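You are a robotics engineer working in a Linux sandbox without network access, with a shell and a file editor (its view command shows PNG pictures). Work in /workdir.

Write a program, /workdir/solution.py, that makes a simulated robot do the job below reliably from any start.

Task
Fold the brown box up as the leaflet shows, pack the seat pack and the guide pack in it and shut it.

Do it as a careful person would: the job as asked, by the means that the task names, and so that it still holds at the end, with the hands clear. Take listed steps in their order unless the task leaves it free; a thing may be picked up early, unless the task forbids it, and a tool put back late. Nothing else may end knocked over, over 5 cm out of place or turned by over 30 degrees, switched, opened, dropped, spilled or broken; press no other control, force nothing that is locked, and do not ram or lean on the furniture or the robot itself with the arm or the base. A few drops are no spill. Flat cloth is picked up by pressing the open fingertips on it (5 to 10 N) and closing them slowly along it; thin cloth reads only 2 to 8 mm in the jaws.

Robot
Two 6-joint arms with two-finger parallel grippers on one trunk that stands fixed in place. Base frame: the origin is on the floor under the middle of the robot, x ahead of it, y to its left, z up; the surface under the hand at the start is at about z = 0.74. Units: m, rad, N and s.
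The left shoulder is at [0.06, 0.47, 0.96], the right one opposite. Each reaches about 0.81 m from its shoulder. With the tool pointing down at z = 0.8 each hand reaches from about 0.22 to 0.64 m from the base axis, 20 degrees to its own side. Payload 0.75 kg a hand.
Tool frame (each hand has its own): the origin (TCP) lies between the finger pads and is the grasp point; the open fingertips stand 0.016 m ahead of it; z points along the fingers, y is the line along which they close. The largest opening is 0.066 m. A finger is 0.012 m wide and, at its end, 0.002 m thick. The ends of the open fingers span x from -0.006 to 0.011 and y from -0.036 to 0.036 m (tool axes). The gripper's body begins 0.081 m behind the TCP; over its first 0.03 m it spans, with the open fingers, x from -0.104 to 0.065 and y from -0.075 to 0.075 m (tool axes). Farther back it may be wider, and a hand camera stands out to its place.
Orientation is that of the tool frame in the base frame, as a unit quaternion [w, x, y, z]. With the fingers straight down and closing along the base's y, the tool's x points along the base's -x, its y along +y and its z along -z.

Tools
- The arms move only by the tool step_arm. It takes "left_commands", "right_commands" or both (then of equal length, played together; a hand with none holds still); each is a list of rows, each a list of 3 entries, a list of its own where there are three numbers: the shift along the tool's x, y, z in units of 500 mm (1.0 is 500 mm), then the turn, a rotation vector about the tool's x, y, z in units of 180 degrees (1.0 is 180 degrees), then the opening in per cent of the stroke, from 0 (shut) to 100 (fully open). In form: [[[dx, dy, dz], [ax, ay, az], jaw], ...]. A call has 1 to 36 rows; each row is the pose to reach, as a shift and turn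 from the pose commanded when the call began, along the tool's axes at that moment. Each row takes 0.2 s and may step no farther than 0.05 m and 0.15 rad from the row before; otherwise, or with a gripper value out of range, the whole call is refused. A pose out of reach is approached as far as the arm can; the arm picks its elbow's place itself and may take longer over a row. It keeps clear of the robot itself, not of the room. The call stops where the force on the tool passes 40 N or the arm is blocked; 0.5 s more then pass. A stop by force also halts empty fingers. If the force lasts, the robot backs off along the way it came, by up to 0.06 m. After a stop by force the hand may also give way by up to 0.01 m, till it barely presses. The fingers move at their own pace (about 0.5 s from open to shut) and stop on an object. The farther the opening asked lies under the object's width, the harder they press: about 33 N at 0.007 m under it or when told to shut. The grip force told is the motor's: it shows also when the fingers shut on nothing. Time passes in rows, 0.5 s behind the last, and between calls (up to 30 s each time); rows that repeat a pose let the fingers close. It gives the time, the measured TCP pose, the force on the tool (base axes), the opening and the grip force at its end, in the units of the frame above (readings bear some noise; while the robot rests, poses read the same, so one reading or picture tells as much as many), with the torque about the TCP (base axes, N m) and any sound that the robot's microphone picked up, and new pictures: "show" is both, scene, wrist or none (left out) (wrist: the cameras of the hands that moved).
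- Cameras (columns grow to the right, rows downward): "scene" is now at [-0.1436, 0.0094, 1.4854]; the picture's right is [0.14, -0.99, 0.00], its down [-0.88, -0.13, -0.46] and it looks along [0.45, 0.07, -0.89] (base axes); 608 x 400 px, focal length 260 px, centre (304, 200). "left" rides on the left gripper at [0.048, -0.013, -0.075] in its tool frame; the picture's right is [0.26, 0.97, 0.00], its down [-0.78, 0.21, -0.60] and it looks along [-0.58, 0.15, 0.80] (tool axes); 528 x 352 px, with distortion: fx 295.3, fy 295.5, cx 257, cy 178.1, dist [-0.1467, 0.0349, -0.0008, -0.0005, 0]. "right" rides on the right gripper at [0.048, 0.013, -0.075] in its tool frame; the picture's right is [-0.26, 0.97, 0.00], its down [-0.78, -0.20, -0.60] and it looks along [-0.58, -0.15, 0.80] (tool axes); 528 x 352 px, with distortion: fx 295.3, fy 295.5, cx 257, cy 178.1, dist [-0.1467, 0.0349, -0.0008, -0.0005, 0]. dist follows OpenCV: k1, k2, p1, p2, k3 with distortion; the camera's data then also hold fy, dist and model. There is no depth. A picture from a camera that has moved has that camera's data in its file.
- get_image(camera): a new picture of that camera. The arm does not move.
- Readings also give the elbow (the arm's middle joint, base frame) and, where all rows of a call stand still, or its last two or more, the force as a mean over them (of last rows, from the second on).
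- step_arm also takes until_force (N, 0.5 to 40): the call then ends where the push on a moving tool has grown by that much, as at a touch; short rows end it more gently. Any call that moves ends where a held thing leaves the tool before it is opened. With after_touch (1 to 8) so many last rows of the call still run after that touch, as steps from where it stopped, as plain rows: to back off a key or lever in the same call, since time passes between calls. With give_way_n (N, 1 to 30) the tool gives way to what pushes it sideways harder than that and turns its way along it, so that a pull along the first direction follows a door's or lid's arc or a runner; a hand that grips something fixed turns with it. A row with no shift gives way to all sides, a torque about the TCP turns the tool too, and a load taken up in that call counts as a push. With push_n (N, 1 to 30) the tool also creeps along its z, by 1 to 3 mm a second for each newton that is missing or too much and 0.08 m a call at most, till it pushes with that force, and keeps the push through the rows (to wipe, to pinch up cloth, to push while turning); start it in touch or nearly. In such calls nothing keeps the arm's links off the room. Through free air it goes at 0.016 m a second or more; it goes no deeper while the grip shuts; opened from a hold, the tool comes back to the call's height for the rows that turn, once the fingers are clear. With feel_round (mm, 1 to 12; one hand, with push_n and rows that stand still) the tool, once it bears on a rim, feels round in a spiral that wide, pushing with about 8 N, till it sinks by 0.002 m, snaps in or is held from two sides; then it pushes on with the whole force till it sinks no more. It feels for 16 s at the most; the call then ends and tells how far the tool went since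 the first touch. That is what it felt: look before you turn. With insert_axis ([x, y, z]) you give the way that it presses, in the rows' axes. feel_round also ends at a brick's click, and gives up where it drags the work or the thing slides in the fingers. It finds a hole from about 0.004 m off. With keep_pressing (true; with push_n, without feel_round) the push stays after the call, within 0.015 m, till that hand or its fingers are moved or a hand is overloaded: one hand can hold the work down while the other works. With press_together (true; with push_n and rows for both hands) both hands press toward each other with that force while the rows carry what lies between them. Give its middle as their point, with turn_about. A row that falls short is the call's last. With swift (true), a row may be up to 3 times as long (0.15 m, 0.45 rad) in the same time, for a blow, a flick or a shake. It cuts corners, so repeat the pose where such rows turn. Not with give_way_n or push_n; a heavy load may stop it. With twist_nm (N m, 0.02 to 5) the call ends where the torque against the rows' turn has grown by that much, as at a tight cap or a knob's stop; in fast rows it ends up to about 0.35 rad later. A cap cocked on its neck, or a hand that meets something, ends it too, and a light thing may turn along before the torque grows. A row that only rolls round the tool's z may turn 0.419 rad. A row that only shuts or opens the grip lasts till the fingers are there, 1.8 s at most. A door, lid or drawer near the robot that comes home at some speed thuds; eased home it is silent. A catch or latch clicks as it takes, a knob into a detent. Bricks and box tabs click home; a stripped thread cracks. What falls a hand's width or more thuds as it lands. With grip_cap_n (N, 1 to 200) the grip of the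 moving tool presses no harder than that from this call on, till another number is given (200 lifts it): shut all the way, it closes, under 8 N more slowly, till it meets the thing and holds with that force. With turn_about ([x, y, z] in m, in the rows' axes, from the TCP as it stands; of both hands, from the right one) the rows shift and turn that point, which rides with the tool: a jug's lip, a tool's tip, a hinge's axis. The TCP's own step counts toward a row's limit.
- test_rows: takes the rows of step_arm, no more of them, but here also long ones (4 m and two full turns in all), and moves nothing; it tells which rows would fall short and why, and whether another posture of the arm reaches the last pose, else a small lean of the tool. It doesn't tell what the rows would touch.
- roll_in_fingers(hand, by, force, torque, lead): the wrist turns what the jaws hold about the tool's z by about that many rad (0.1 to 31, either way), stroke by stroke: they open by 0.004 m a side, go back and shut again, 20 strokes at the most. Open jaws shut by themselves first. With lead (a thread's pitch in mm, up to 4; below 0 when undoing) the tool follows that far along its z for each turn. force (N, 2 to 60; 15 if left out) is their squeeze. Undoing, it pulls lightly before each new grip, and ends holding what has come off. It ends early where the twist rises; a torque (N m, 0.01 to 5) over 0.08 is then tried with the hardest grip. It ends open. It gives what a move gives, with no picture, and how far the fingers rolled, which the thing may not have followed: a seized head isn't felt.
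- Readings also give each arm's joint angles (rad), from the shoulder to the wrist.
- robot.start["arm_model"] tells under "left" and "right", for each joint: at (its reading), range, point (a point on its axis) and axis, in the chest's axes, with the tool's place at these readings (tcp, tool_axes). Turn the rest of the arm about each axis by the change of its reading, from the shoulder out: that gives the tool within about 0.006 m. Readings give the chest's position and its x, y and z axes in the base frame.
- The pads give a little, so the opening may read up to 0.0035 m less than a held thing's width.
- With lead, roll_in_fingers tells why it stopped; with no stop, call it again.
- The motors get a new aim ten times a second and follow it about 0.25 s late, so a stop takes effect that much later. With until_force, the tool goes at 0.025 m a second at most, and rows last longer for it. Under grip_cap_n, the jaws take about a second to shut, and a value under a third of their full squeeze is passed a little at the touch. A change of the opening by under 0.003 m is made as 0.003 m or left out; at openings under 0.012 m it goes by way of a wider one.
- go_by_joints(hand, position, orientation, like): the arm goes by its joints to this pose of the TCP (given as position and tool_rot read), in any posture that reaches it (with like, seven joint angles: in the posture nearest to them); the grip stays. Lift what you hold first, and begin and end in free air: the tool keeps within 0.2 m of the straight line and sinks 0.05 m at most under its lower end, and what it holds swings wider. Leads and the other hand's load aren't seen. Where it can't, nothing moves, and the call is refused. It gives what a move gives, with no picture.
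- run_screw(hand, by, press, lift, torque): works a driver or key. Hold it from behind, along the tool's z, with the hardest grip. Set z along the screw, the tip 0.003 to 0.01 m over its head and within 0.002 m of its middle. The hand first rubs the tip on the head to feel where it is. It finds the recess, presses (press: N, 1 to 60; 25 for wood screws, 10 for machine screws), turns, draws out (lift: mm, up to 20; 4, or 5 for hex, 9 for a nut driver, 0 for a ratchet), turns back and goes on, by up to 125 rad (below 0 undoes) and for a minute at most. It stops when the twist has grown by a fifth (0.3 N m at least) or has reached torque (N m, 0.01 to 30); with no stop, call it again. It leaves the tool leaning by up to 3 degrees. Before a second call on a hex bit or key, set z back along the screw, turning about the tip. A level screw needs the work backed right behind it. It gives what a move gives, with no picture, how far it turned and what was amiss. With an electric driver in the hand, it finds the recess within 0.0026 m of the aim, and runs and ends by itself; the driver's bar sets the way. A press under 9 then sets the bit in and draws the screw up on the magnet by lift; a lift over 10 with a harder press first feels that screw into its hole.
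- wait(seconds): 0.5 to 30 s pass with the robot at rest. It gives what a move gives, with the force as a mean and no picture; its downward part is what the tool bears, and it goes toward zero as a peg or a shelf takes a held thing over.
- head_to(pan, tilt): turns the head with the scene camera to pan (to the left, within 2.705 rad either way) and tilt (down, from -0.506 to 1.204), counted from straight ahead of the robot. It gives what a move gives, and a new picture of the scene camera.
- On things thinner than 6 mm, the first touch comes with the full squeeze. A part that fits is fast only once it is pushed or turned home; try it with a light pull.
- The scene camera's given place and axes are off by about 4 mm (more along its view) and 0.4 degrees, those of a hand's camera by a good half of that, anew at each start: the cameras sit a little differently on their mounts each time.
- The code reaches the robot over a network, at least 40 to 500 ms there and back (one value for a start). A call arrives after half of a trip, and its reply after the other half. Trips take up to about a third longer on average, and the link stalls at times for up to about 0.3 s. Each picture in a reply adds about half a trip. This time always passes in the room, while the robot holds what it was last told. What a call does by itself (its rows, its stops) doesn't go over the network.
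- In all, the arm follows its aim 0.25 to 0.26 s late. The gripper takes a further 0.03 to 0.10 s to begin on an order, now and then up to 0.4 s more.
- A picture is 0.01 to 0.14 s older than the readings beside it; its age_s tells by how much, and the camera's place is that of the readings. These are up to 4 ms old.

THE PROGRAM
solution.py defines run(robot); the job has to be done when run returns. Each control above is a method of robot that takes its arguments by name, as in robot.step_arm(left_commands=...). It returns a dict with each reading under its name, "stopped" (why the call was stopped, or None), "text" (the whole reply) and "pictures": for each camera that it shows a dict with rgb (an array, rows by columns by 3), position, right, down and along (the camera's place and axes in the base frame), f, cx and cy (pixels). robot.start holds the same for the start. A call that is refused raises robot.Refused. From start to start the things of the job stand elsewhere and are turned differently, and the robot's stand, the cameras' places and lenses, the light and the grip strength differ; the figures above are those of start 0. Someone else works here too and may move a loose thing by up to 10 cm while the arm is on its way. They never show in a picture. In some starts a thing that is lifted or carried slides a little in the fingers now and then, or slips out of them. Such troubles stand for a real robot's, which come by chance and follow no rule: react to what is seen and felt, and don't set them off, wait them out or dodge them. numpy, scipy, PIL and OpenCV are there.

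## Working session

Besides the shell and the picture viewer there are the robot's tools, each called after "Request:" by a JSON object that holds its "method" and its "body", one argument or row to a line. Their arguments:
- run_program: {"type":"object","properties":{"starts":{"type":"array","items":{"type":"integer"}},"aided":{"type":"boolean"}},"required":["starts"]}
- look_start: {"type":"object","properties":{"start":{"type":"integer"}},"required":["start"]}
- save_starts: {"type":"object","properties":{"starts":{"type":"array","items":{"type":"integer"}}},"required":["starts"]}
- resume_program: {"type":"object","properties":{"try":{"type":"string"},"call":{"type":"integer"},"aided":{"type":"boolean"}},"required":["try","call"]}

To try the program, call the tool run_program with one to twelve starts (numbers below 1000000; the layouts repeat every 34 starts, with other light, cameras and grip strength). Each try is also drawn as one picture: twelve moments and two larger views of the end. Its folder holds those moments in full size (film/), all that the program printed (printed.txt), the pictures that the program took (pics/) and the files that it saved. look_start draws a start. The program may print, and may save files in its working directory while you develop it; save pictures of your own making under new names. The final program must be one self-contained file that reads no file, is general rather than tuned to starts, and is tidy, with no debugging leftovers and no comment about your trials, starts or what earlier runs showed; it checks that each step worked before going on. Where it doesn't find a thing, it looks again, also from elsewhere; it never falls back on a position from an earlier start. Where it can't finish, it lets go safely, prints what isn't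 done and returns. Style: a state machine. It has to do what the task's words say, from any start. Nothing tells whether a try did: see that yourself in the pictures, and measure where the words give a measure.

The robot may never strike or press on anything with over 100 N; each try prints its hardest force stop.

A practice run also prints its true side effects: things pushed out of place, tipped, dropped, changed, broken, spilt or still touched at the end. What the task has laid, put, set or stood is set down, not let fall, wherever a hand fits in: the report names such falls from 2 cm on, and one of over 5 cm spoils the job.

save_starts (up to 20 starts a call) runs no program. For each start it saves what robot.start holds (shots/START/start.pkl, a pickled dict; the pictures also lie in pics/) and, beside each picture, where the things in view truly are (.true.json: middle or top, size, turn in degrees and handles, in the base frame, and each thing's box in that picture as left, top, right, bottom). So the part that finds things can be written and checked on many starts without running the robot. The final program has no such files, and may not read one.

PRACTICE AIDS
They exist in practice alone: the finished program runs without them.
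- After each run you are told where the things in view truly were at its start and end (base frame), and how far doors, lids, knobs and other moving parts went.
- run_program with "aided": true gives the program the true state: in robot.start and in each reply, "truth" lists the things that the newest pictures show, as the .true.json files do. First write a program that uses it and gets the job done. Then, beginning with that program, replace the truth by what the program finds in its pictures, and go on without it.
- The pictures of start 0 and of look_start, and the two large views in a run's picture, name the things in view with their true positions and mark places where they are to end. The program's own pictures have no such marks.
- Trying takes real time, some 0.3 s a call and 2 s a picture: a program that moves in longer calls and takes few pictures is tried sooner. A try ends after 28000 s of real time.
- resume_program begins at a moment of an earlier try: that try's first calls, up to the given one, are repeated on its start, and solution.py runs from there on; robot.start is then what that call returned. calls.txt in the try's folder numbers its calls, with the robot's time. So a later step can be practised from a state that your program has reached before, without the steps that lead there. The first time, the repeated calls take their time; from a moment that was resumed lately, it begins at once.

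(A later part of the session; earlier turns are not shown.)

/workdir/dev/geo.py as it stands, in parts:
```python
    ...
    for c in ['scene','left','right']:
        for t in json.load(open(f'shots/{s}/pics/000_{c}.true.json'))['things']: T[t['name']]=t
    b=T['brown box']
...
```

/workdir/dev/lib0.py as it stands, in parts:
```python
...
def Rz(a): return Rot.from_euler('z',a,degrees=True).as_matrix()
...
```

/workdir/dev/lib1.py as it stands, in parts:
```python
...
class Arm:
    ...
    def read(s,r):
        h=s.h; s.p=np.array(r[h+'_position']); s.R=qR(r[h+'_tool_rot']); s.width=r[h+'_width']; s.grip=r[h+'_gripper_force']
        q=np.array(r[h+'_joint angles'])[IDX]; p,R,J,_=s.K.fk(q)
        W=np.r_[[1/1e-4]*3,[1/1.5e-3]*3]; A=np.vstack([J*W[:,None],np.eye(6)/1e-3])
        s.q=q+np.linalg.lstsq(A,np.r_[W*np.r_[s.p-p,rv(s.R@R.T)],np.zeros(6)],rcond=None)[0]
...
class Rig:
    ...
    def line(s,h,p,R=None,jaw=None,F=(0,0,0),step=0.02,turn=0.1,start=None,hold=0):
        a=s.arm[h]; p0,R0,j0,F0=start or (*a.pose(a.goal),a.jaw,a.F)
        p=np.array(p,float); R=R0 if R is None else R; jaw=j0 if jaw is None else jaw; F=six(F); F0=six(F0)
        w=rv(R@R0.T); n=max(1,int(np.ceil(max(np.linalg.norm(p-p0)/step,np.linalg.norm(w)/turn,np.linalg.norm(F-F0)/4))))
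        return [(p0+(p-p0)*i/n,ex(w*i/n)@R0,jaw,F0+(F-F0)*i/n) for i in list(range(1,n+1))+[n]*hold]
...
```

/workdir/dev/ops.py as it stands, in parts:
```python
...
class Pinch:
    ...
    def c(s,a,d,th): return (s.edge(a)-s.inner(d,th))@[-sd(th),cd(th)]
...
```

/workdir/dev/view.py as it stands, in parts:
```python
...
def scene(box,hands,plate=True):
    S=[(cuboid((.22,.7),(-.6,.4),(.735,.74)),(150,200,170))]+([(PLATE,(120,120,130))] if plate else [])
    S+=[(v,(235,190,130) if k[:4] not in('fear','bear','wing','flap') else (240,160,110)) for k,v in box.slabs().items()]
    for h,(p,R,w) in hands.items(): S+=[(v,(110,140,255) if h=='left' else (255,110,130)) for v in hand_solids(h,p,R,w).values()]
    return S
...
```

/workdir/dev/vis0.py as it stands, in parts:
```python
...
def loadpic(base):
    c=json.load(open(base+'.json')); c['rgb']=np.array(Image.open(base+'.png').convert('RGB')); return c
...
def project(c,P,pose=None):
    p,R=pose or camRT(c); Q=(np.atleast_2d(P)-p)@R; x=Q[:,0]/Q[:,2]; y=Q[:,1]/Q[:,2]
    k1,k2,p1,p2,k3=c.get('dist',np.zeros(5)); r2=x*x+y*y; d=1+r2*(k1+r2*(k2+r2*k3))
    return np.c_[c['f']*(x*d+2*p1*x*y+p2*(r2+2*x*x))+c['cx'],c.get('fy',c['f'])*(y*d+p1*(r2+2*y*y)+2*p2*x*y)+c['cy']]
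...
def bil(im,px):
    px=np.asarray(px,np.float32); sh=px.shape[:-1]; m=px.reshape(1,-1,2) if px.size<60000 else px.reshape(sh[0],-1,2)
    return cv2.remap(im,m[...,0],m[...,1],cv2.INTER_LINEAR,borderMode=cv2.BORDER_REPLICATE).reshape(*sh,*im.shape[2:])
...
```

View /tmp/a.png

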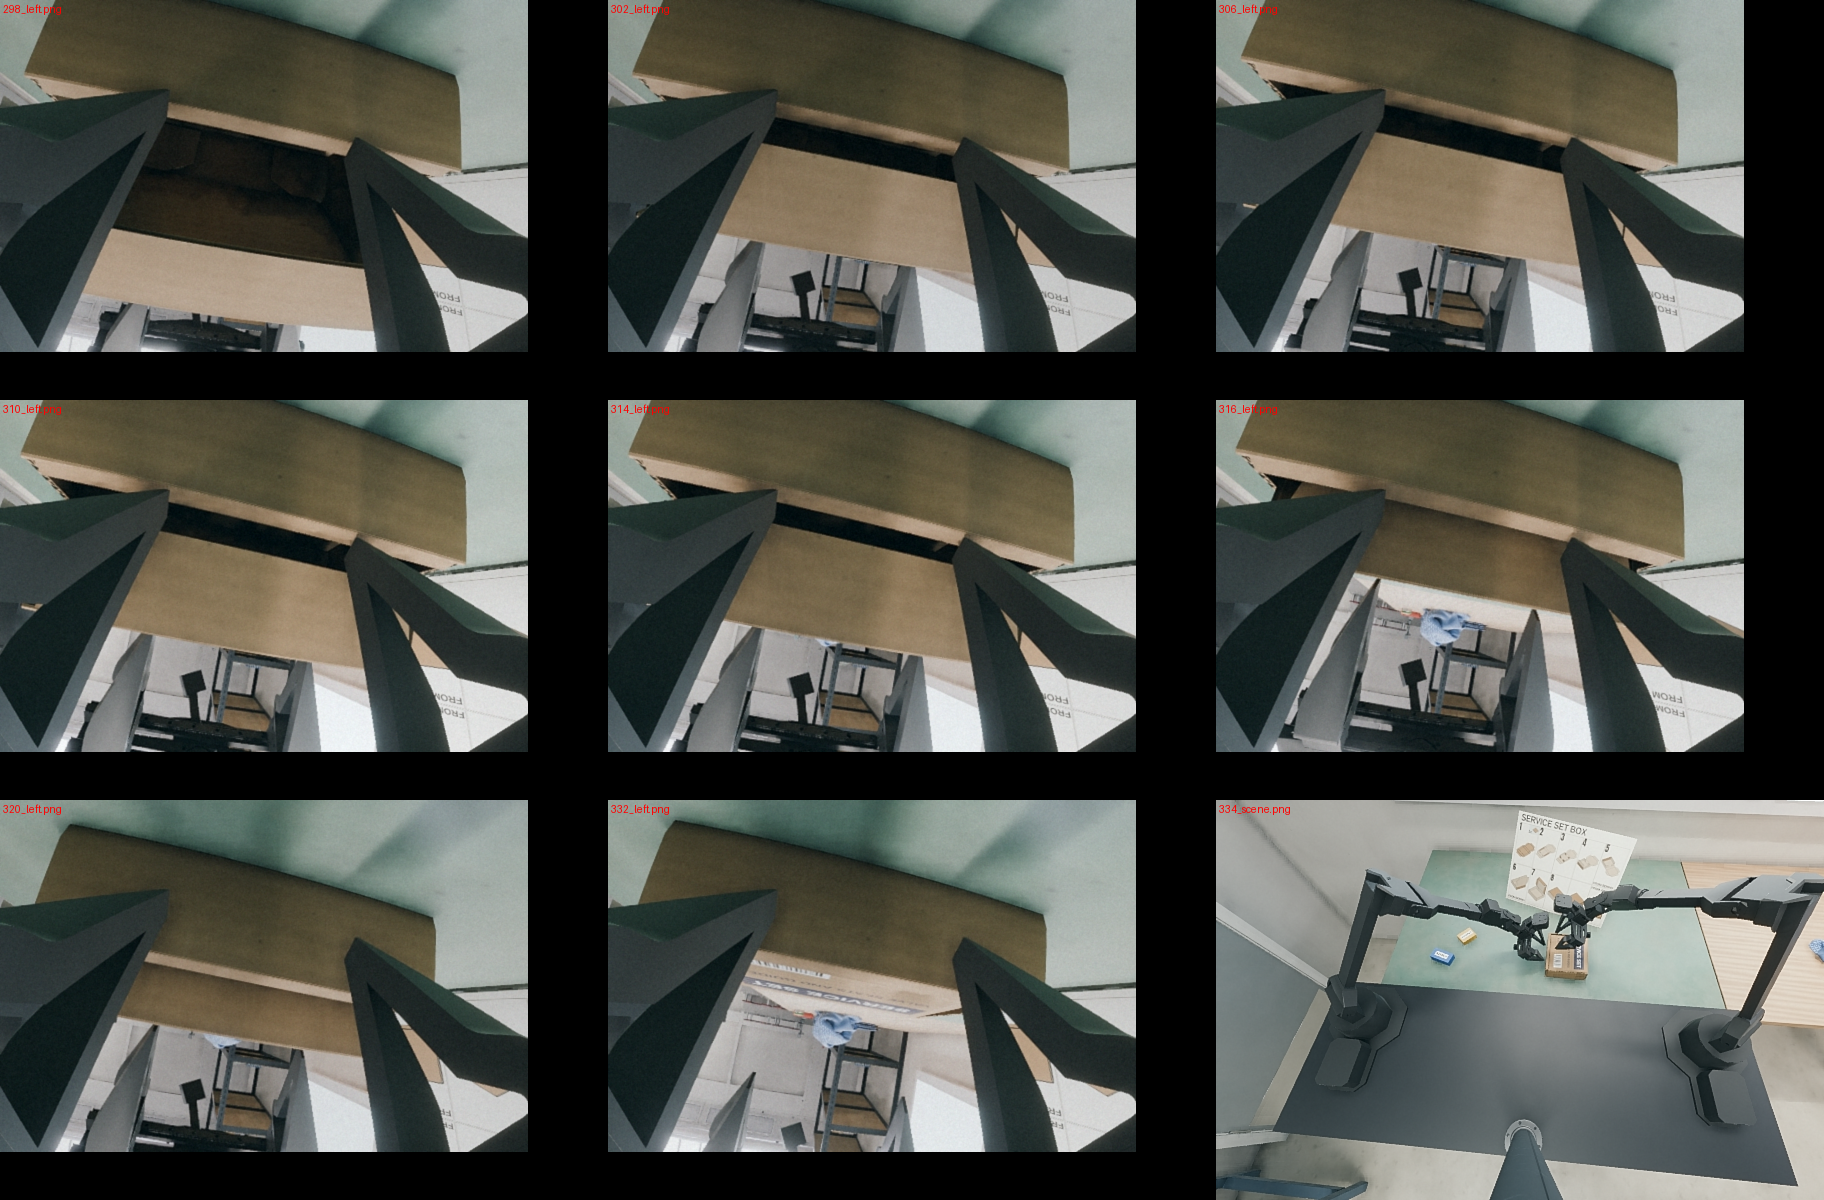

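```bash
cd /workdir; cat dev/vis0.py dev/calib.py; sed -n '/^def run/,$p' runs/006_start17/solution.py; cat runs/053_start17/pics/298_left.json; python3 -c "
import pickle;print(pickle.load(open('dev/cal17.pkl','rb')))"
```

```text
import sys; sys.path.insert(0,'/workdir/dev')
from lib0 import *
from PIL import Image
from scipy.optimize import least_squares
def loadlog(d):
    out=[]
    with open(d+'/log.pkl','rb') as f:
        while True:
            try: out.append(pickle.load(f))
            except EOFError: return out
def loadpic(base):
    c=json.load(open(base+'.json')); c['rgb']=np.array(Image.open(base+'.png').convert('RGB')); return c
def camRT(c):
    R=np.column_stack([c['right'],c['down'],c['along']]); u,s,vt=np.linalg.svd(R); return np.array(c['position'],float),u@vt
def project(c,P,pose=None):
    p,R=pose or camRT(c); Q=(np.atleast_2d(P)-p)@R; x=Q[:,0]/Q[:,2]; y=Q[:,1]/Q[:,2]
    k1,k2,p1,p2,k3=c.get('dist',np.zeros(5)); r2=x*x+y*y; d=1+r2*(k1+r2*(k2+r2*k3))
    return np.c_[c['f']*(x*d+2*p1*x*y+p2*(r2+2*x*x))+c['cx'],c.get('fy',c['f'])*(y*d+p1*(r2+2*y*y)+2*p2*x*y)+c['cy']]
def pert(pose,x): return pose[0]+x[:3],Rot.from_rotvec(x[3:]).as_matrix()@pose[1]
def rectify(c,pose,box,ur=(-.14,.14),vr=(-.3,.18),res=.0003,z=0.743):
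    U,V=np.meshgrid(np.arange(ur[0],ur[1],res),np.arange(vr[0],vr[1],res),indexing='ij')
    Rb=Rz(np.degrees(box[2])); P=np.c_[U.ravel(),V.ravel(),0*U.ravel()]@Rb.T+[box[0],box[1],z]
    m=project(c,P,pose).reshape(*U.shape,2).astype(np.float32)
    return cv2.remap(c['rgb'],m[...,0],m[...,1],cv2.INTER_CUBIC)
from scipy.optimize import minimize
HALF=np.array([(0,161.5),(35,161.5),(37,164.5),(60,164.5),(62,161.5),(77,161.5),(77,114.6),(82,114.6),(82,68.2),(84.5,68.2),(84.5,122.4),(111,122.4),(122.7,103),(122.7,68.2),(124.7,68.2),(124.7,-68.2),(122.7,-68.2),(122.7,-100),(112,-118),(84.5,-118),(84.5,-68.2),(81.5,-68.2),(81.5,-114.5),(77,-114.5),(77,-121),(88,-126),(96,-135),(104,-146),(111.5,-159),(111.5,-227),(78,-241),(78,-247.6),(73,-247.6),(62,-282),(0,-282)],float)
if os.path.exists('/workdir/dev/half.npy'): HALF=np.load('/workdir/dev/half.npy')
def outline(half=None):
    half=HALF if half is None else half
    return np.r_[half,half[-2:0:-1]*[-1,1]]*1e-3
def samples(poly,step=0.004,skip=0.003):
    P=[];N=[];I=[]
    for i,(a,b) in enumerate(zip(poly,np.roll(poly,-1,0))):
        L=np.linalg.norm(b-a)
        if L<0.008: continue
        t=(b-a)/L; n=np.array([-t[1],t[0]])
        for s in np.linspace(skip,L-skip,max(1,int((L-2*skip)/step)+1)): P.append(a+t*s);N.append(n);I.append((i,s/L))
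    return np.array(P),np.array(N),np.array(I)
def bil(im,px):
    px=np.asarray(px,np.float32); sh=px.shape[:-1]; m=px.reshape(1,-1,2) if px.size<60000 else px.reshape(sh[0],-1,2)
    return cv2.remap(im,m[...,0],m[...,1],cv2.INTER_LINEAR,borderMode=cv2.BORDER_REPLICATE).reshape(*sh,*im.shape[2:])
def cardness(rgb):
    f=cv2.GaussianBlur(rgb.astype(np.float32),(0,0),0.6); s=f.sum(2)+30
    a=(f[...,0]-0.6*f[...,1]-0.4*f[...,2])/s*3; L=f.mean(2)
    lit=L>0.45*np.percentile(L,85)
    v=a[lit]; lo,hi=np.percentile(v,[10,90])
    t=(lo+hi)/2
    for _ in range(8): lo,hi=np.median(v[v<t]),np.median(v[v>=t]); t=(lo+hi)/2
    return ((a-t)/(hi-lo)*2).astype(np.float32),lit,L
def b2w(box,uv,z):
    Rb=Rz(np.degrees(box[2])); return np.c_[uv,np.zeros(len(uv))]@Rb.T+np.c_[np.full(len(uv),box[0]),np.full(len(uv),box[1]),np.broadcast_to(z,len(uv))]
def coarse(c,box,pose,pivot=None):
    A,lit,L=cardness(c['rgb']); S=np.clip(A,-1,1)*lit
    P,N,I=samples(outline(),0.008); h,w=S.shape; x=np.zeros(3)
    def mk(x):
        R=Rot.from_rotvec(x).as_matrix(); return pose[0],R@pose[1]
    for d,sg in [(0.02,8),(0.01,4),(0.004,1.5)]:
        Sb=cv2.GaussianBlur(S.astype(np.float32),(0,0),sg)
        Pi,Po=b2w(box,P-N*d,.743),b2w(box,P+N*d,.743)
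        def cost(x):
            a,b=project(c,Pi,mk(x)),project(c,Po,mk(x))
            ok=(a[:,0]>0)&(a[:,0]<w)&(a[:,1]>0)&(a[:,1]<h)&((Pi-pose[0])@pose[1][:,2]>0.6*np.linalg.norm(Pi-pose[0],axis=1))
            return -((bil(Sb,a)-bil(Sb,b))*ok).sum()
        st=[x] if d<0.02 else [np.radians(v) for v in [(0,0,0),(3,3,3),(-3,-3,3),(3,-3,-3),(-3,3,-3)]]
        x=min((minimize(cost,x0,method='Nelder-Mead',options=dict(initial_simplex=x0+np.r_[np.zeros((1,3)),np.eye(3)*d*2],xatol=1e-3,fatol=.1)) for x0 in st),key=lambda r:r.fun).x
    return mk(x)
def measure(c,box,pose,rng,poly=None):
    A,lit,L=cardness(c['rgb']); h,w=A.shape
    dark=cv2.dilate(cv2.morphologyEx((~lit).astype(np.uint8),cv2.MORPH_OPEN,np.ones((7,7))),np.ones((7,7)))
    P,N,I=samples(outline() if poly is None else poly)
    W=b2w(box,P,.743); Nw=b2w([0,0,box[2]],N,0); facing=((pose[0]-W)*Nw).sum(1)>0
    z=np.where(facing,.740,.7429); W=b2w(box,P,z)
    a=project(c,W,pose); T=np.c_[-Nw[:,1],Nw[:,0],0*Nw[:,0]]; t=project(c,W+T*1e-3,pose)-a; t/=np.linalg.norm(t,axis=1)[:,None]
    n=np.c_[t[:,1],-t[:,0]]; n*=np.sign(((project(c,W+Nw*1e-3,pose)-a)*n).sum(1))[:,None]
    s=np.arange(-rng-3,rng+3.01,0.5); pts=a[:,None]+s[None,:,None]*n[:,None]
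    V=bil(A,pts); G=V[:,:-8]-V[:,8:]; sc=s[4:-4]
    k=G[:,2:-2].argmax(1)+2; i=np.arange(len(k))
    lo=np.array([V[j,k[j]+8:k[j]+11].mean() for j in i]); hi=np.array([V[j,k[j]-2:k[j]+1].mean() for j in i])
    off=np.array([s[k[j]]-0.25+0.5*np.clip((V[j,k[j]:k[j]+9]-lo[j])/max(hi[j]-lo[j],1e-3),0,1).sum() for j in i])
    ok=(hi-lo>1.0)&(hi>0.3)&(lo<0)&(a[:,0]>6)&(a[:,0]<w-6)&(a[:,1]>6)&(a[:,1]<h-6)&(bil(dark,a+off[:,None]*n)==0)&((W-pose[0])@pose[1][:,2]>0.6*np.linalg.norm(W-pose[0],axis=1))
    return dict(W=W[ok],n=n[ok],px=(a+off[:,None]*n)[ok],I=I[ok],z=z[ok],N=N[ok],facing=facing[ok])
def refine(c,box,pose):
    for rng in (8,4,3,2):
        m=measure(c,box,pose,rng)
        if len(m['W'])<20: return None,None,None
        f=least_squares(lambda x:np.r_[((project(c,m['W'],pert(pose,x))-m['px'])*m['n']).sum(1),x[:3]*20],np.zeros(6),loss='cauchy',f_scale=rng/5,x_scale=[1e-3]*3+[3e-3]*3)
        pose=pert(pose,f.x)
    cov=np.linalg.inv(f.jac.T@f.jac)*0.25
    return pose,m,(np.median(abs(f.fun)),np.sqrt(np.diag(cov)))
def overlay(c,box,pose,m=None):
    im=cv2.resize(c['rgb'],None,fx=2,fy=2,interpolation=cv2.INTER_CUBIC)
    P,_,_=samples(outline(),0.002,0); W=b2w(box,P,.743)
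    for p in project(c,W[(W-pose[0])@pose[1][:,2]>0.6*np.linalg.norm(W-pose[0],axis=1)],pose): cv2.circle(im,(int(p[0]*2+1),int(p[1]*2+1)),1,(255,0,0),-1)
    if m is not None:
        for p in m['px']: cv2.circle(im,(int(p[0]*2+1),int(p[1]*2+1)),1,(0,0,255),-1)
    return im
STD={'stopped','text','time_s','chest position','chest axes','head pan, tilt','truth','pictures','arm_model'}
def extras(r): return {k:v for k,v in r.items() if k not in STD and not k.startswith(('left_','right_')) and 'joints allow' not in k}
def track(L):
    cmd={}
    for name,k,r,tag in L:
        if name=='go_by_joints': cmd[k['hand']]=(np.array(k['position']),qR(k['orientation']))
        elif name=='step_arm':
            for h in HANDS:
                if h+'_commands' in k and h in cmd:
                    row=k[h+'_commands'][-1]; c=cmd[h]; cmd[h]=(c[0]+c[1]@np.array(row[0])*.5,c[1]@Rot.from_rotvec(np.array(row[1])*np.pi).as_matrix())
        yield name,k,r,tag,dict(cmd)
exec(open('/workdir/dev/vis0.py').read())
def calibrate(d,box,verbose=True):
    L=loadlog(d); out={}; ims=[]
    for h in HANDS:
        K=Kin(L[0][2],h); D=[]
        for name,k,r,tag in L:
            if 'left_position' in r: last=r
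            if name=='get_image' and h in r['pictures']:
                c=r['pictures'][h]; pose,m,q=refine(c,box,coarse(c,box,camRT(c)))
                if pose is None or q[0]>.5: print(h,'bad'); continue
                qq=np.array(last[h+'_joint angles'])[IDX]; D.append((c,qq,*K.fk(qq)[:2],m,pose))
        def campose(x,dd):
            c,qq,p,R,m,pose=dd; p2,R2,_,_=K.fk(qq+x[:6]); dR=R2@R.T; c0=camRT(c)
            return (p2+dR@(c0[0]-p)+R2@x[6:9],R2@Rot.from_rotvec(x[9:12]).as_matrix()@R2.T@dR@c0[1])
        res=lambda x:np.concatenate([((project(dd[0],dd[4]['W'],campose(x,dd))-dd[4]['px'])*dd[4]['n']).sum(1)/4 for dd in D]+[x[6:9]/.003,x[9:]/.004])
        f=least_squares(res,np.zeros(12),loss='soft_l1',x_scale=1e-3)
        print(h,len(D),'res',(np.median(abs(f.fun))*4).round(2),'dq',np.degrees(f.x[:6]).round(2).tolist(),'mount',(f.x[6:9]*1e3).round(1),np.degrees(f.x[9:]).round(2))
        out[h]=f.x; ims+=[overlay(dd[0],box,campose(f.x,dd))[::3,::3] for dd in D[:6]]
    return out,ims
if __name__=='__main__':
    out,ims=calibrate(sys.argv[1],np.load('/workdir/dev/poses.npy')[int(sys.argv[2])%34]); pickle.dump(out,open('/workdir/dev/cal%s.pkl'%sys.argv[2],'wb'))
def run(robot):
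    quiet()
    g=Rig(robot); box=g.truth['brown box']; c=np.array(box['centre']); c=c+Rz(box['yaw']-180)@[0,-0.03,0]
    g.go('right',np.array([.3,-.36,1.0]),DOWN); g.go('left',np.array([.3,.36,1.0]),DOWN)
    for h,sg in (('left',-1),('right',1)):
        a=g.arm[h]
        for roll,az,tilt,d in [(0,56,-10,.27),(56,56,-15,.26),(110,56,0,.24),(60,140,15,.22),(20,-20,10,.22),(150,56,10,.22),(90,56,5,.2)]:
            R=lean(az*sg,tilt,roll*sg); aim=R@unit(CAM[h][1][2]-0.1*CAM[h][1][1]); p=c-aim*d-R@CAM[h][0]+R@TIP
            for k in range(12):
                q,e=a.solve(p,R)
                if e<1e-4 and q[2]>.4: break
                p=p+unit((a.K.pt[0]-p)*[1,1,0])*.015
            p[0]=max(p[0],.29)
            try:
                g.move(h,p,R,step=.03,learn=True); g.look(h)
                print(h,p.round(3),'err',((a.pose()[0]-p)*1e3).round(1),a.q.round(2),np.degrees(a.lo).round(2),np.degrees(a.hi).round(2))
            except Short as e: print(e); g.go(h,*a.pose())
        g.go(h,np.array([.3,-.33*sg,0.95]),Rz(56*sg)@DOWN)
{"position": [0.372, 0.0614, 0.8244], "right": [0.9506, 0.2321, -0.2061], "down": [0.239, -0.1238, 0.9631], "along": [0.1981, -0.9648, -0.1732], "f": 295.3, "cx": 257.0, "cy": 178.1, "fy": 295.5, "dist": [-0.1467, 0.0349, -0.0008, -0.0005, 0], "model": "radial", "age_s": 0.078}{'left': array([ 1.12106809e-02,  1.28890471e-02, -1.24202825e-02, -3.44753213e-02,
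        9.88884655e-03, -4.26164179e-02, -7.43825546e-04, -4.94702287e-04,
       -2.26934671e-03,  2.60476064e-03, -5.47350541e-04,  6.22180508e-05]), 'right': array([-0.00028379, -0.00803556,  0.00907588,  0.02227612, -0.01971117,
        0.06184568, -0.0006805 , -0.00058346,  0.00213659, -0.00417051,
       -0.00307185,  0.00014843])}
```

```bash
cd /workdir; cat > /tmp/c1.py <<'E'
exec(open('/workdir/dev/vis0.py').read())
import glob
ims=[]
for s in range(24):
    f=sorted(glob.glob('/workdir/shots/%d/pics/*scene.png'%s))[0]; c=loadpic(f[:-4]); T={t['name']:t for t in json.load(open(f[:-4]+'.true.json'))['things']}
    X,Y=np.meshgrid(np.arange(.85,.1,-.003),np.arange(.5,-.7,-.003),indexing='ij'); m=project(c,np.c_[X.ravel(),Y.ravel(),np.full(X.size,.74)]).reshape(*X.shape,2).astype(np.float32)
    im=cv2.remap(c['rgb'],m[...,0],m[...,1],cv2.INTER_CUBIC)
    for x in (.2,.3,.4,.5,.6,.7): cv2.line(im,(0,int((.85-x)/.003)),(400,int((.85-x)/.003)),(255,0,0) if x==.6 else (90,90,255),1)
    for y in (.4,.2,0,-.2,-.4): cv2.line(im,(int((.5-y)/.003),0),(int((.5-y)/.003),250),(90,90,255),1)
    cv2.putText(im,str(s),(3,14),0,.5,(255,0,0),2); ims.append(im[:250,:400])
    print(s,{k:T[k]['centre'][2] for k in ('brown box','seat pack','guide pack') if k in T},c['f'],np.round(c['position'],3),'dist' in c,end='; ' if s%2==0 else '\n')
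Image.fromarray(np.vstack([np.hstack(ims[i:i+4]) for i in range(0,24,4)])).save('/tmp/a.png')
E
python3 /tmp/c1.py
```

```text
0 {'brown box': 0.741, 'seat pack': 0.752, 'guide pack': 0.75} 260.4 [-0.144  0.009  1.485] False; 1 {'brown box': 0.741, 'seat pack': 0.752, 'guide pack': 0.75} 276.2 [-0.134  0.011  1.495] False
2 {'brown box': 0.741, 'seat pack': 0.752, 'guide pack': 0.75} 244.8 [-0.139 -0.012  1.49 ] False; 3 {'brown box': 0.741, 'seat pack': 0.752, 'guide pack': 0.75} 303.0 [-0.143 -0.005  1.486] False
4 {'brown box': 0.741, 'seat pack': 0.752, 'guide pack': 0.75} 263.2 [-0.138 -0.005  1.49 ] False; 5 {'brown box': 0.741, 'seat pack': 0.752, 'guide pack': 0.75} 266.0 [-0.132  0.001  1.497] False
6 {'brown box': 0.741, 'seat pack': 0.752, 'guide pack': 0.75} 308.1 [-0.126 -0.004  1.506] False; 7 {'brown box': 0.741, 'seat pack': 0.752, 'guide pack': 0.75} 312.9 [-0.142 -0.015  1.488] False
8 {'brown box': 0.741, 'seat pack': 0.752, 'guide pack': 0.75} 295.6 [-0.136  0.     1.493] False; 9 {'brown box': 0.741, 'seat pack': 0.752, 'guide pack': 0.75} 231.9 [-0.139 -0.024  1.494] False
10 {'brown box': 0.741, 'seat pack': 0.752, 'guide pack': 0.75} 279.4 [-0.122  0.011  1.514] False; 11 {'brown box': 0.741, 'seat pack': 0.752, 'guide pack': 0.75} 304.5 [-0.148 -0.023  1.485] False
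12 {'brown box': 0.741, 'seat pack': 0.752, 'guide pack': 0.75} 259.2 [-0.125  0.01   1.509] False; 13 {'brown box': 0.741, 'seat pack': 0.752, 'guide pack': 0.75} 306.1 [-0.126  0.008  1.506] False
14 {'brown box': 0.741, 'seat pack': 0.752, 'guide pack': 0.75} 284.1 [-0.136  0.014  1.494] False; 15 {'brown box': 0.741, 'seat pack': 0.752, 'guide pack': 0.75} 292.7 [-0.133 -0.015  1.498] False
16 {'brown box': 0.741, 'seat pack': 0.752, 'guide pack': 0.75} 243.2 [-0.139  0.021  1.493] False; 17 {'brown box': 0.741, 'seat pack': 0.752, 'guide pack': 0.75} 236.1 [-0.146  0.006  1.483] False
18 {'brown box': 0.741, 'seat pack': 0.752, 'guide pack': 0.75} 242.3 [-0.134  0.037  1.507] False; 19 {'brown box': 0.741, 'seat pack': 0.752, 'guide pack': 0.75} 290.9 [-0.138  0.008  1.491] False
20 {'brown box': 0.741, 'seat pack': 0.752, 'guide pack': 0.75} 289.5 [-0.141 -0.007  1.487] False; 21 {'brown box': 0.741, 'seat pack': 0.752, 'guide pack': 0.75} 295.4 [-0.134 -0.022  1.499] False
22 {'brown box': 0.741, 'seat pack': 0.752, 'guide pack': 0.75} 231.6 [-0.139  0.007  1.489] False; 23 {'brown box': 0.741, 'seat pack': 0.752, 'guide pack': 0.75} 277.0 [-0.134  0.035  1.507] False
```

View /tmp/a.png

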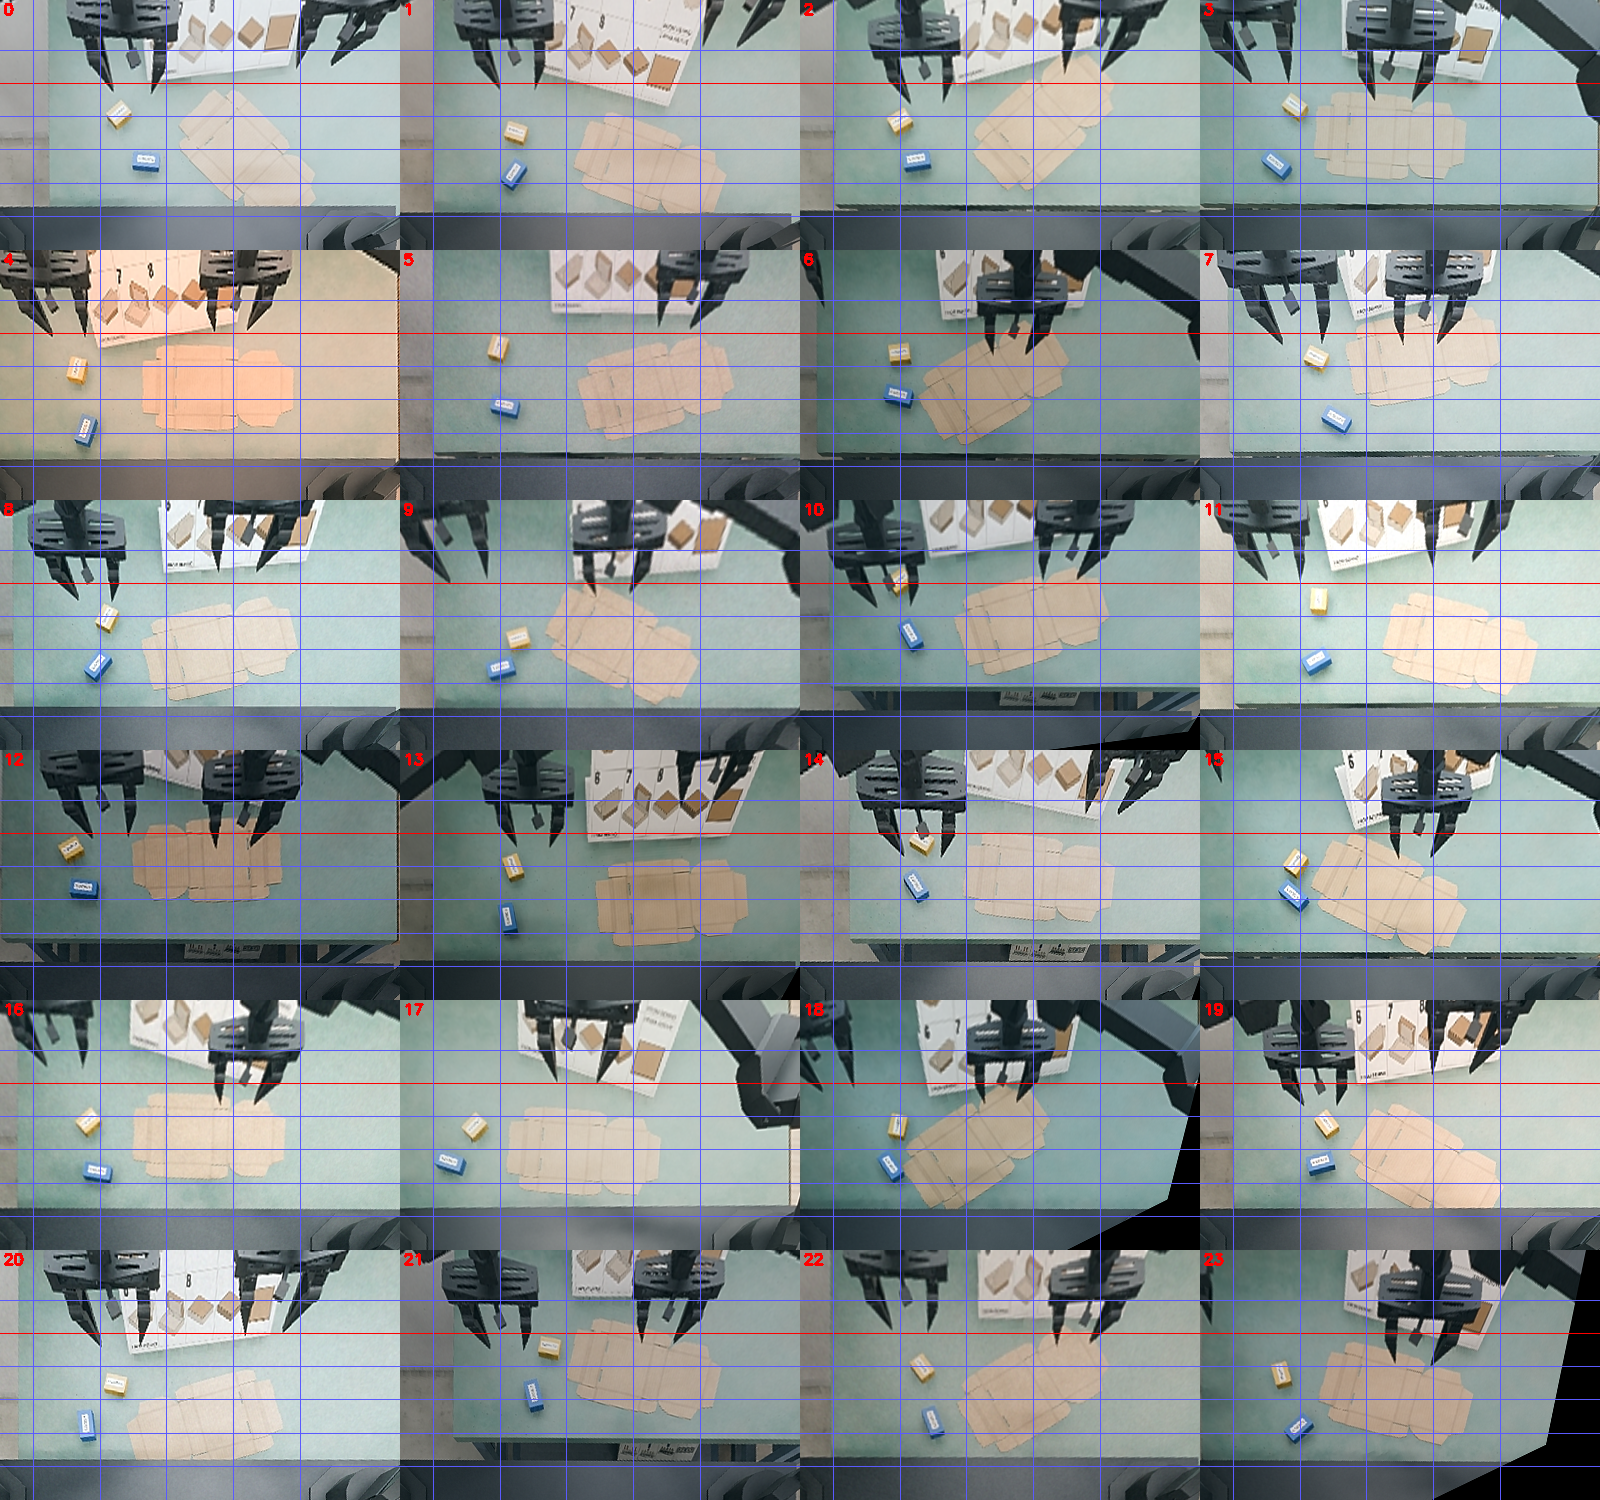

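```bash
cd /workdir; cat > /tmp/c2.py <<'E'
exec(open('/workdir/dev/vis0.py').read())
import glob
np.set_printoptions(precision=2)
for s in range(24):
    f=sorted(glob.glob('/workdir/shots/%d/pics/*scene.png'%s))[0]; c=loadpic(f[:-4]); T={t['name']:t for t in json.load(open(f[:-4]+'.true.json'))['things']}
    im=cv2.GaussianBlur(c['rgb'].astype(np.float32),(0,0),.7); Lg=np.log(im+10)
    F=np.dstack([Lg[...,0]-.6*Lg[...,1]-.4*Lg[...,2],Lg[...,1]-.5*Lg[...,0]-.5*Lg[...,2],.5*Lg[...,0]+.5*Lg[...,1]-Lg[...,2],im.mean(2)]).astype(np.float32)
    def at(t,pts,z): return bil(F,project(c,np.array([t['centre'][0],t['centre'][1],z])+np.c_[pts,np.zeros(len(pts))]@Rz(t['yaw']).T))
    b=T['brown box']; card=np.median(at(b,np.random.uniform(-.06,.06,(200,2)),.743),0)
    tb=bil(F,project(c,np.c_[np.random.uniform(.3,.5,300),np.random.uniform(-.65,-.55,300),np.full(300,.74)])); tab=np.median(tb,0)
    pl=np.median(bil(F,project(c,np.c_[np.random.uniform(.05,.15,300),np.random.uniform(-.2,.2,300),np.full(300,.8)])),0)
    sp=np.median(at(T['seat pack'],np.array([(x,y) for x in np.linspace(-.03,.03,7) for y in (-.016,.016)]),.764),0)
    gp=np.median(at(T['guide pack'],np.array([(x,y) for x in np.linspace(-.024,.024,7) for y in (-.018,.018)]),.76),0)
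    print(s,'tab',tab[:3],int(tab[3]),'card',(card-tab)[:3],int(card[3]),'plate',(pl-tab)[:3],int(pl[3]),'blue',(sp-tab)[:3],'yel',(gp-tab)[:3])
E
python3 /tmp/c2.py
```

```text
0 tab [-0.07  0.04 -0.04] 203 card [ 0.14 -0.03  0.11] 207 plate [-0.01 -0.04 -0.05] 129 blue [-0.31 -0.01 -0.35] yel [0.19 0.02 0.23]
1 tab [-0.04  0.03 -0.  ] 185 card [ 0.18 -0.04  0.15] 186 plate [ 0.03 -0.04 -0.02] 110 blue [-0.2  -0.02 -0.25] yel [ 0.05 -0.01  0.04]
2 tab [-0.07  0.06 -0.  ] 190 card [ 0.18 -0.04  0.15] 198 plate [-0.03 -0.02 -0.06] 104 blue [-0.18 -0.03 -0.23] yel [0.2  0.   0.21]
3 tab [-0.14  0.07 -0.07] 181 card [ 0.18 -0.04  0.15] 189 plate [-0.02 -0.02 -0.04] 92 blue [-0.2  -0.04 -0.25] yel [ 0.2  -0.01  0.2 ]
4 tab [0.14 0.02 0.17] 191 card [ 0.18 -0.04  0.14] 202 plate [-0.01 -0.03 -0.04] 112 blue [-0.31  0.   -0.33] yel [0.11 0.03 0.15]
5 tab [-0.03  0.03  0.  ] 172 card [ 0.2  -0.04  0.16] 178 plate [-0.06 -0.03 -0.11] 93 blue [-0.35 -0.02 -0.4 ] yel [0.3  0.04 0.38]
6 tab [-0.12  0.09 -0.02] 140 card [ 0.29 -0.07  0.23] 149 plate [-0.02 -0.04 -0.08] 66 blue [-0.41 -0.03 -0.47] yel [0.38 0.03 0.44]
7 tab [-0.06  0.04 -0.02] 209 card [ 0.14 -0.03  0.11] 217 plate [-0.06 -0.03 -0.1 ] 127 blue [-0.19 -0.04 -0.25] yel [0.2  0.03 0.26]
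8 tab [-0.1   0.05 -0.04] 205 card [ 0.17 -0.04  0.13] 214 plate [ 0.   -0.03 -0.03] 125 blue [-0.48  0.04 -0.47] yel [0.22 0.06 0.32]
9 tab [-0.07  0.05 -0.02] 181 card [ 0.21 -0.05  0.18] 188 plate [-0.02 -0.03 -0.06] 94 blue [-0.36 -0.02 -0.39] yel [0.21 0.01 0.23]
10 tab [-0.13  0.08 -0.05] 167 card [ 0.26 -0.06  0.21] 176 plate [-0.05 -0.04 -0.1 ] 76 blue [-0.11 -0.   -0.11] yel [ 0.19 -0.02  0.15]
11 tab [-0.05  0.05  0.  ] 220 card [ 0.16 -0.03  0.13] 234 plate [-0.03 -0.02 -0.06] 123 blue [-0.26 -0.03 -0.33] yel [0.15 0.04 0.21]
12 tab [-0.15  0.09 -0.05] 125 card [ 0.36 -0.09  0.29] 140 plate [-0.03 -0.06 -0.1 ] 53 blue [-0.22 -0.02 -0.24] yel [ 0.31 -0.    0.34]
13 tab [-0.09  0.08 -0.  ] 133 card [ 0.31 -0.06  0.27] 136 plate [-0.02 -0.04 -0.07] 62 blue [-0.49  0.02 -0.5 ] yel [0.34 0.03 0.4 ]
14 tab [-0.06  0.04 -0.01] 192 card [ 0.14 -0.04  0.11] 194 plate [ 0.   -0.03 -0.03] 113 blue [-0.07 -0.02 -0.09] yel [ 0.08 -0.02  0.08]
15 tab [-0.11  0.07 -0.03] 195 card [ 0.25 -0.05  0.2 ] 201 plate [ 0.01 -0.04 -0.04] 102 blue [-0.33 -0.03 -0.39] yel [0.41 0.1  0.55]
16 tab [-0.06  0.05 -0.  ] 204 card [ 0.18 -0.04  0.15] 211 plate [-0.02 -0.02 -0.05] 123 blue [-0.34 -0.02 -0.39] yel [0.25 0.03 0.29]
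17 tab [-0.06  0.06  0.  ] 187 card [ 0.15 -0.04  0.11] 198 plate [ 0.02 -0.04 -0.03] 124 blue [-0.24 -0.03 -0.29] yel [0.2  0.01 0.21]
18 tab [-0.19  0.1  -0.09] 160 card [ 0.32 -0.06  0.27] 156 plate [-0.   -0.05 -0.06] 76 blue [-0.3  -0.04 -0.37] yel [0.39 0.03 0.44]
19 tab [-0.01  0.04  0.03] 209 card [ 0.18 -0.04  0.15] 208 plate [ 0.01 -0.03 -0.03] 122 blue [-0.39 -0.01 -0.43] yel [0.23 0.04 0.29]
20 tab [-0.06  0.04 -0.02] 210 card [ 0.13 -0.03  0.1 ] 216 plate [ 0.   -0.03 -0.03] 147 blue [-0.2  -0.03 -0.26] yel [ 0.15 -0.    0.15]
21 tab [-0.08  0.05 -0.03] 154 card [ 0.2  -0.05  0.17] 162 plate [-0.07 -0.03 -0.11] 72 blue [-0.25 -0.03 -0.3 ] yel [0.19 0.   0.21]
22 tab [-0.02  0.05  0.03] 168 card [ 0.19 -0.04  0.16] 168 plate [-0.05 -0.03 -0.09] 94 blue [-0.21 -0.04 -0.27] yel [0.23 0.01 0.27]
23 tab [-0.08  0.06 -0.02] 151 card [ 0.26 -0.06  0.21] 163 plate [-0.01 -0.04 -0.06] 77 blue [-0.3  -0.04 -0.38] yel [0.34 0.03 0.4 ]
```

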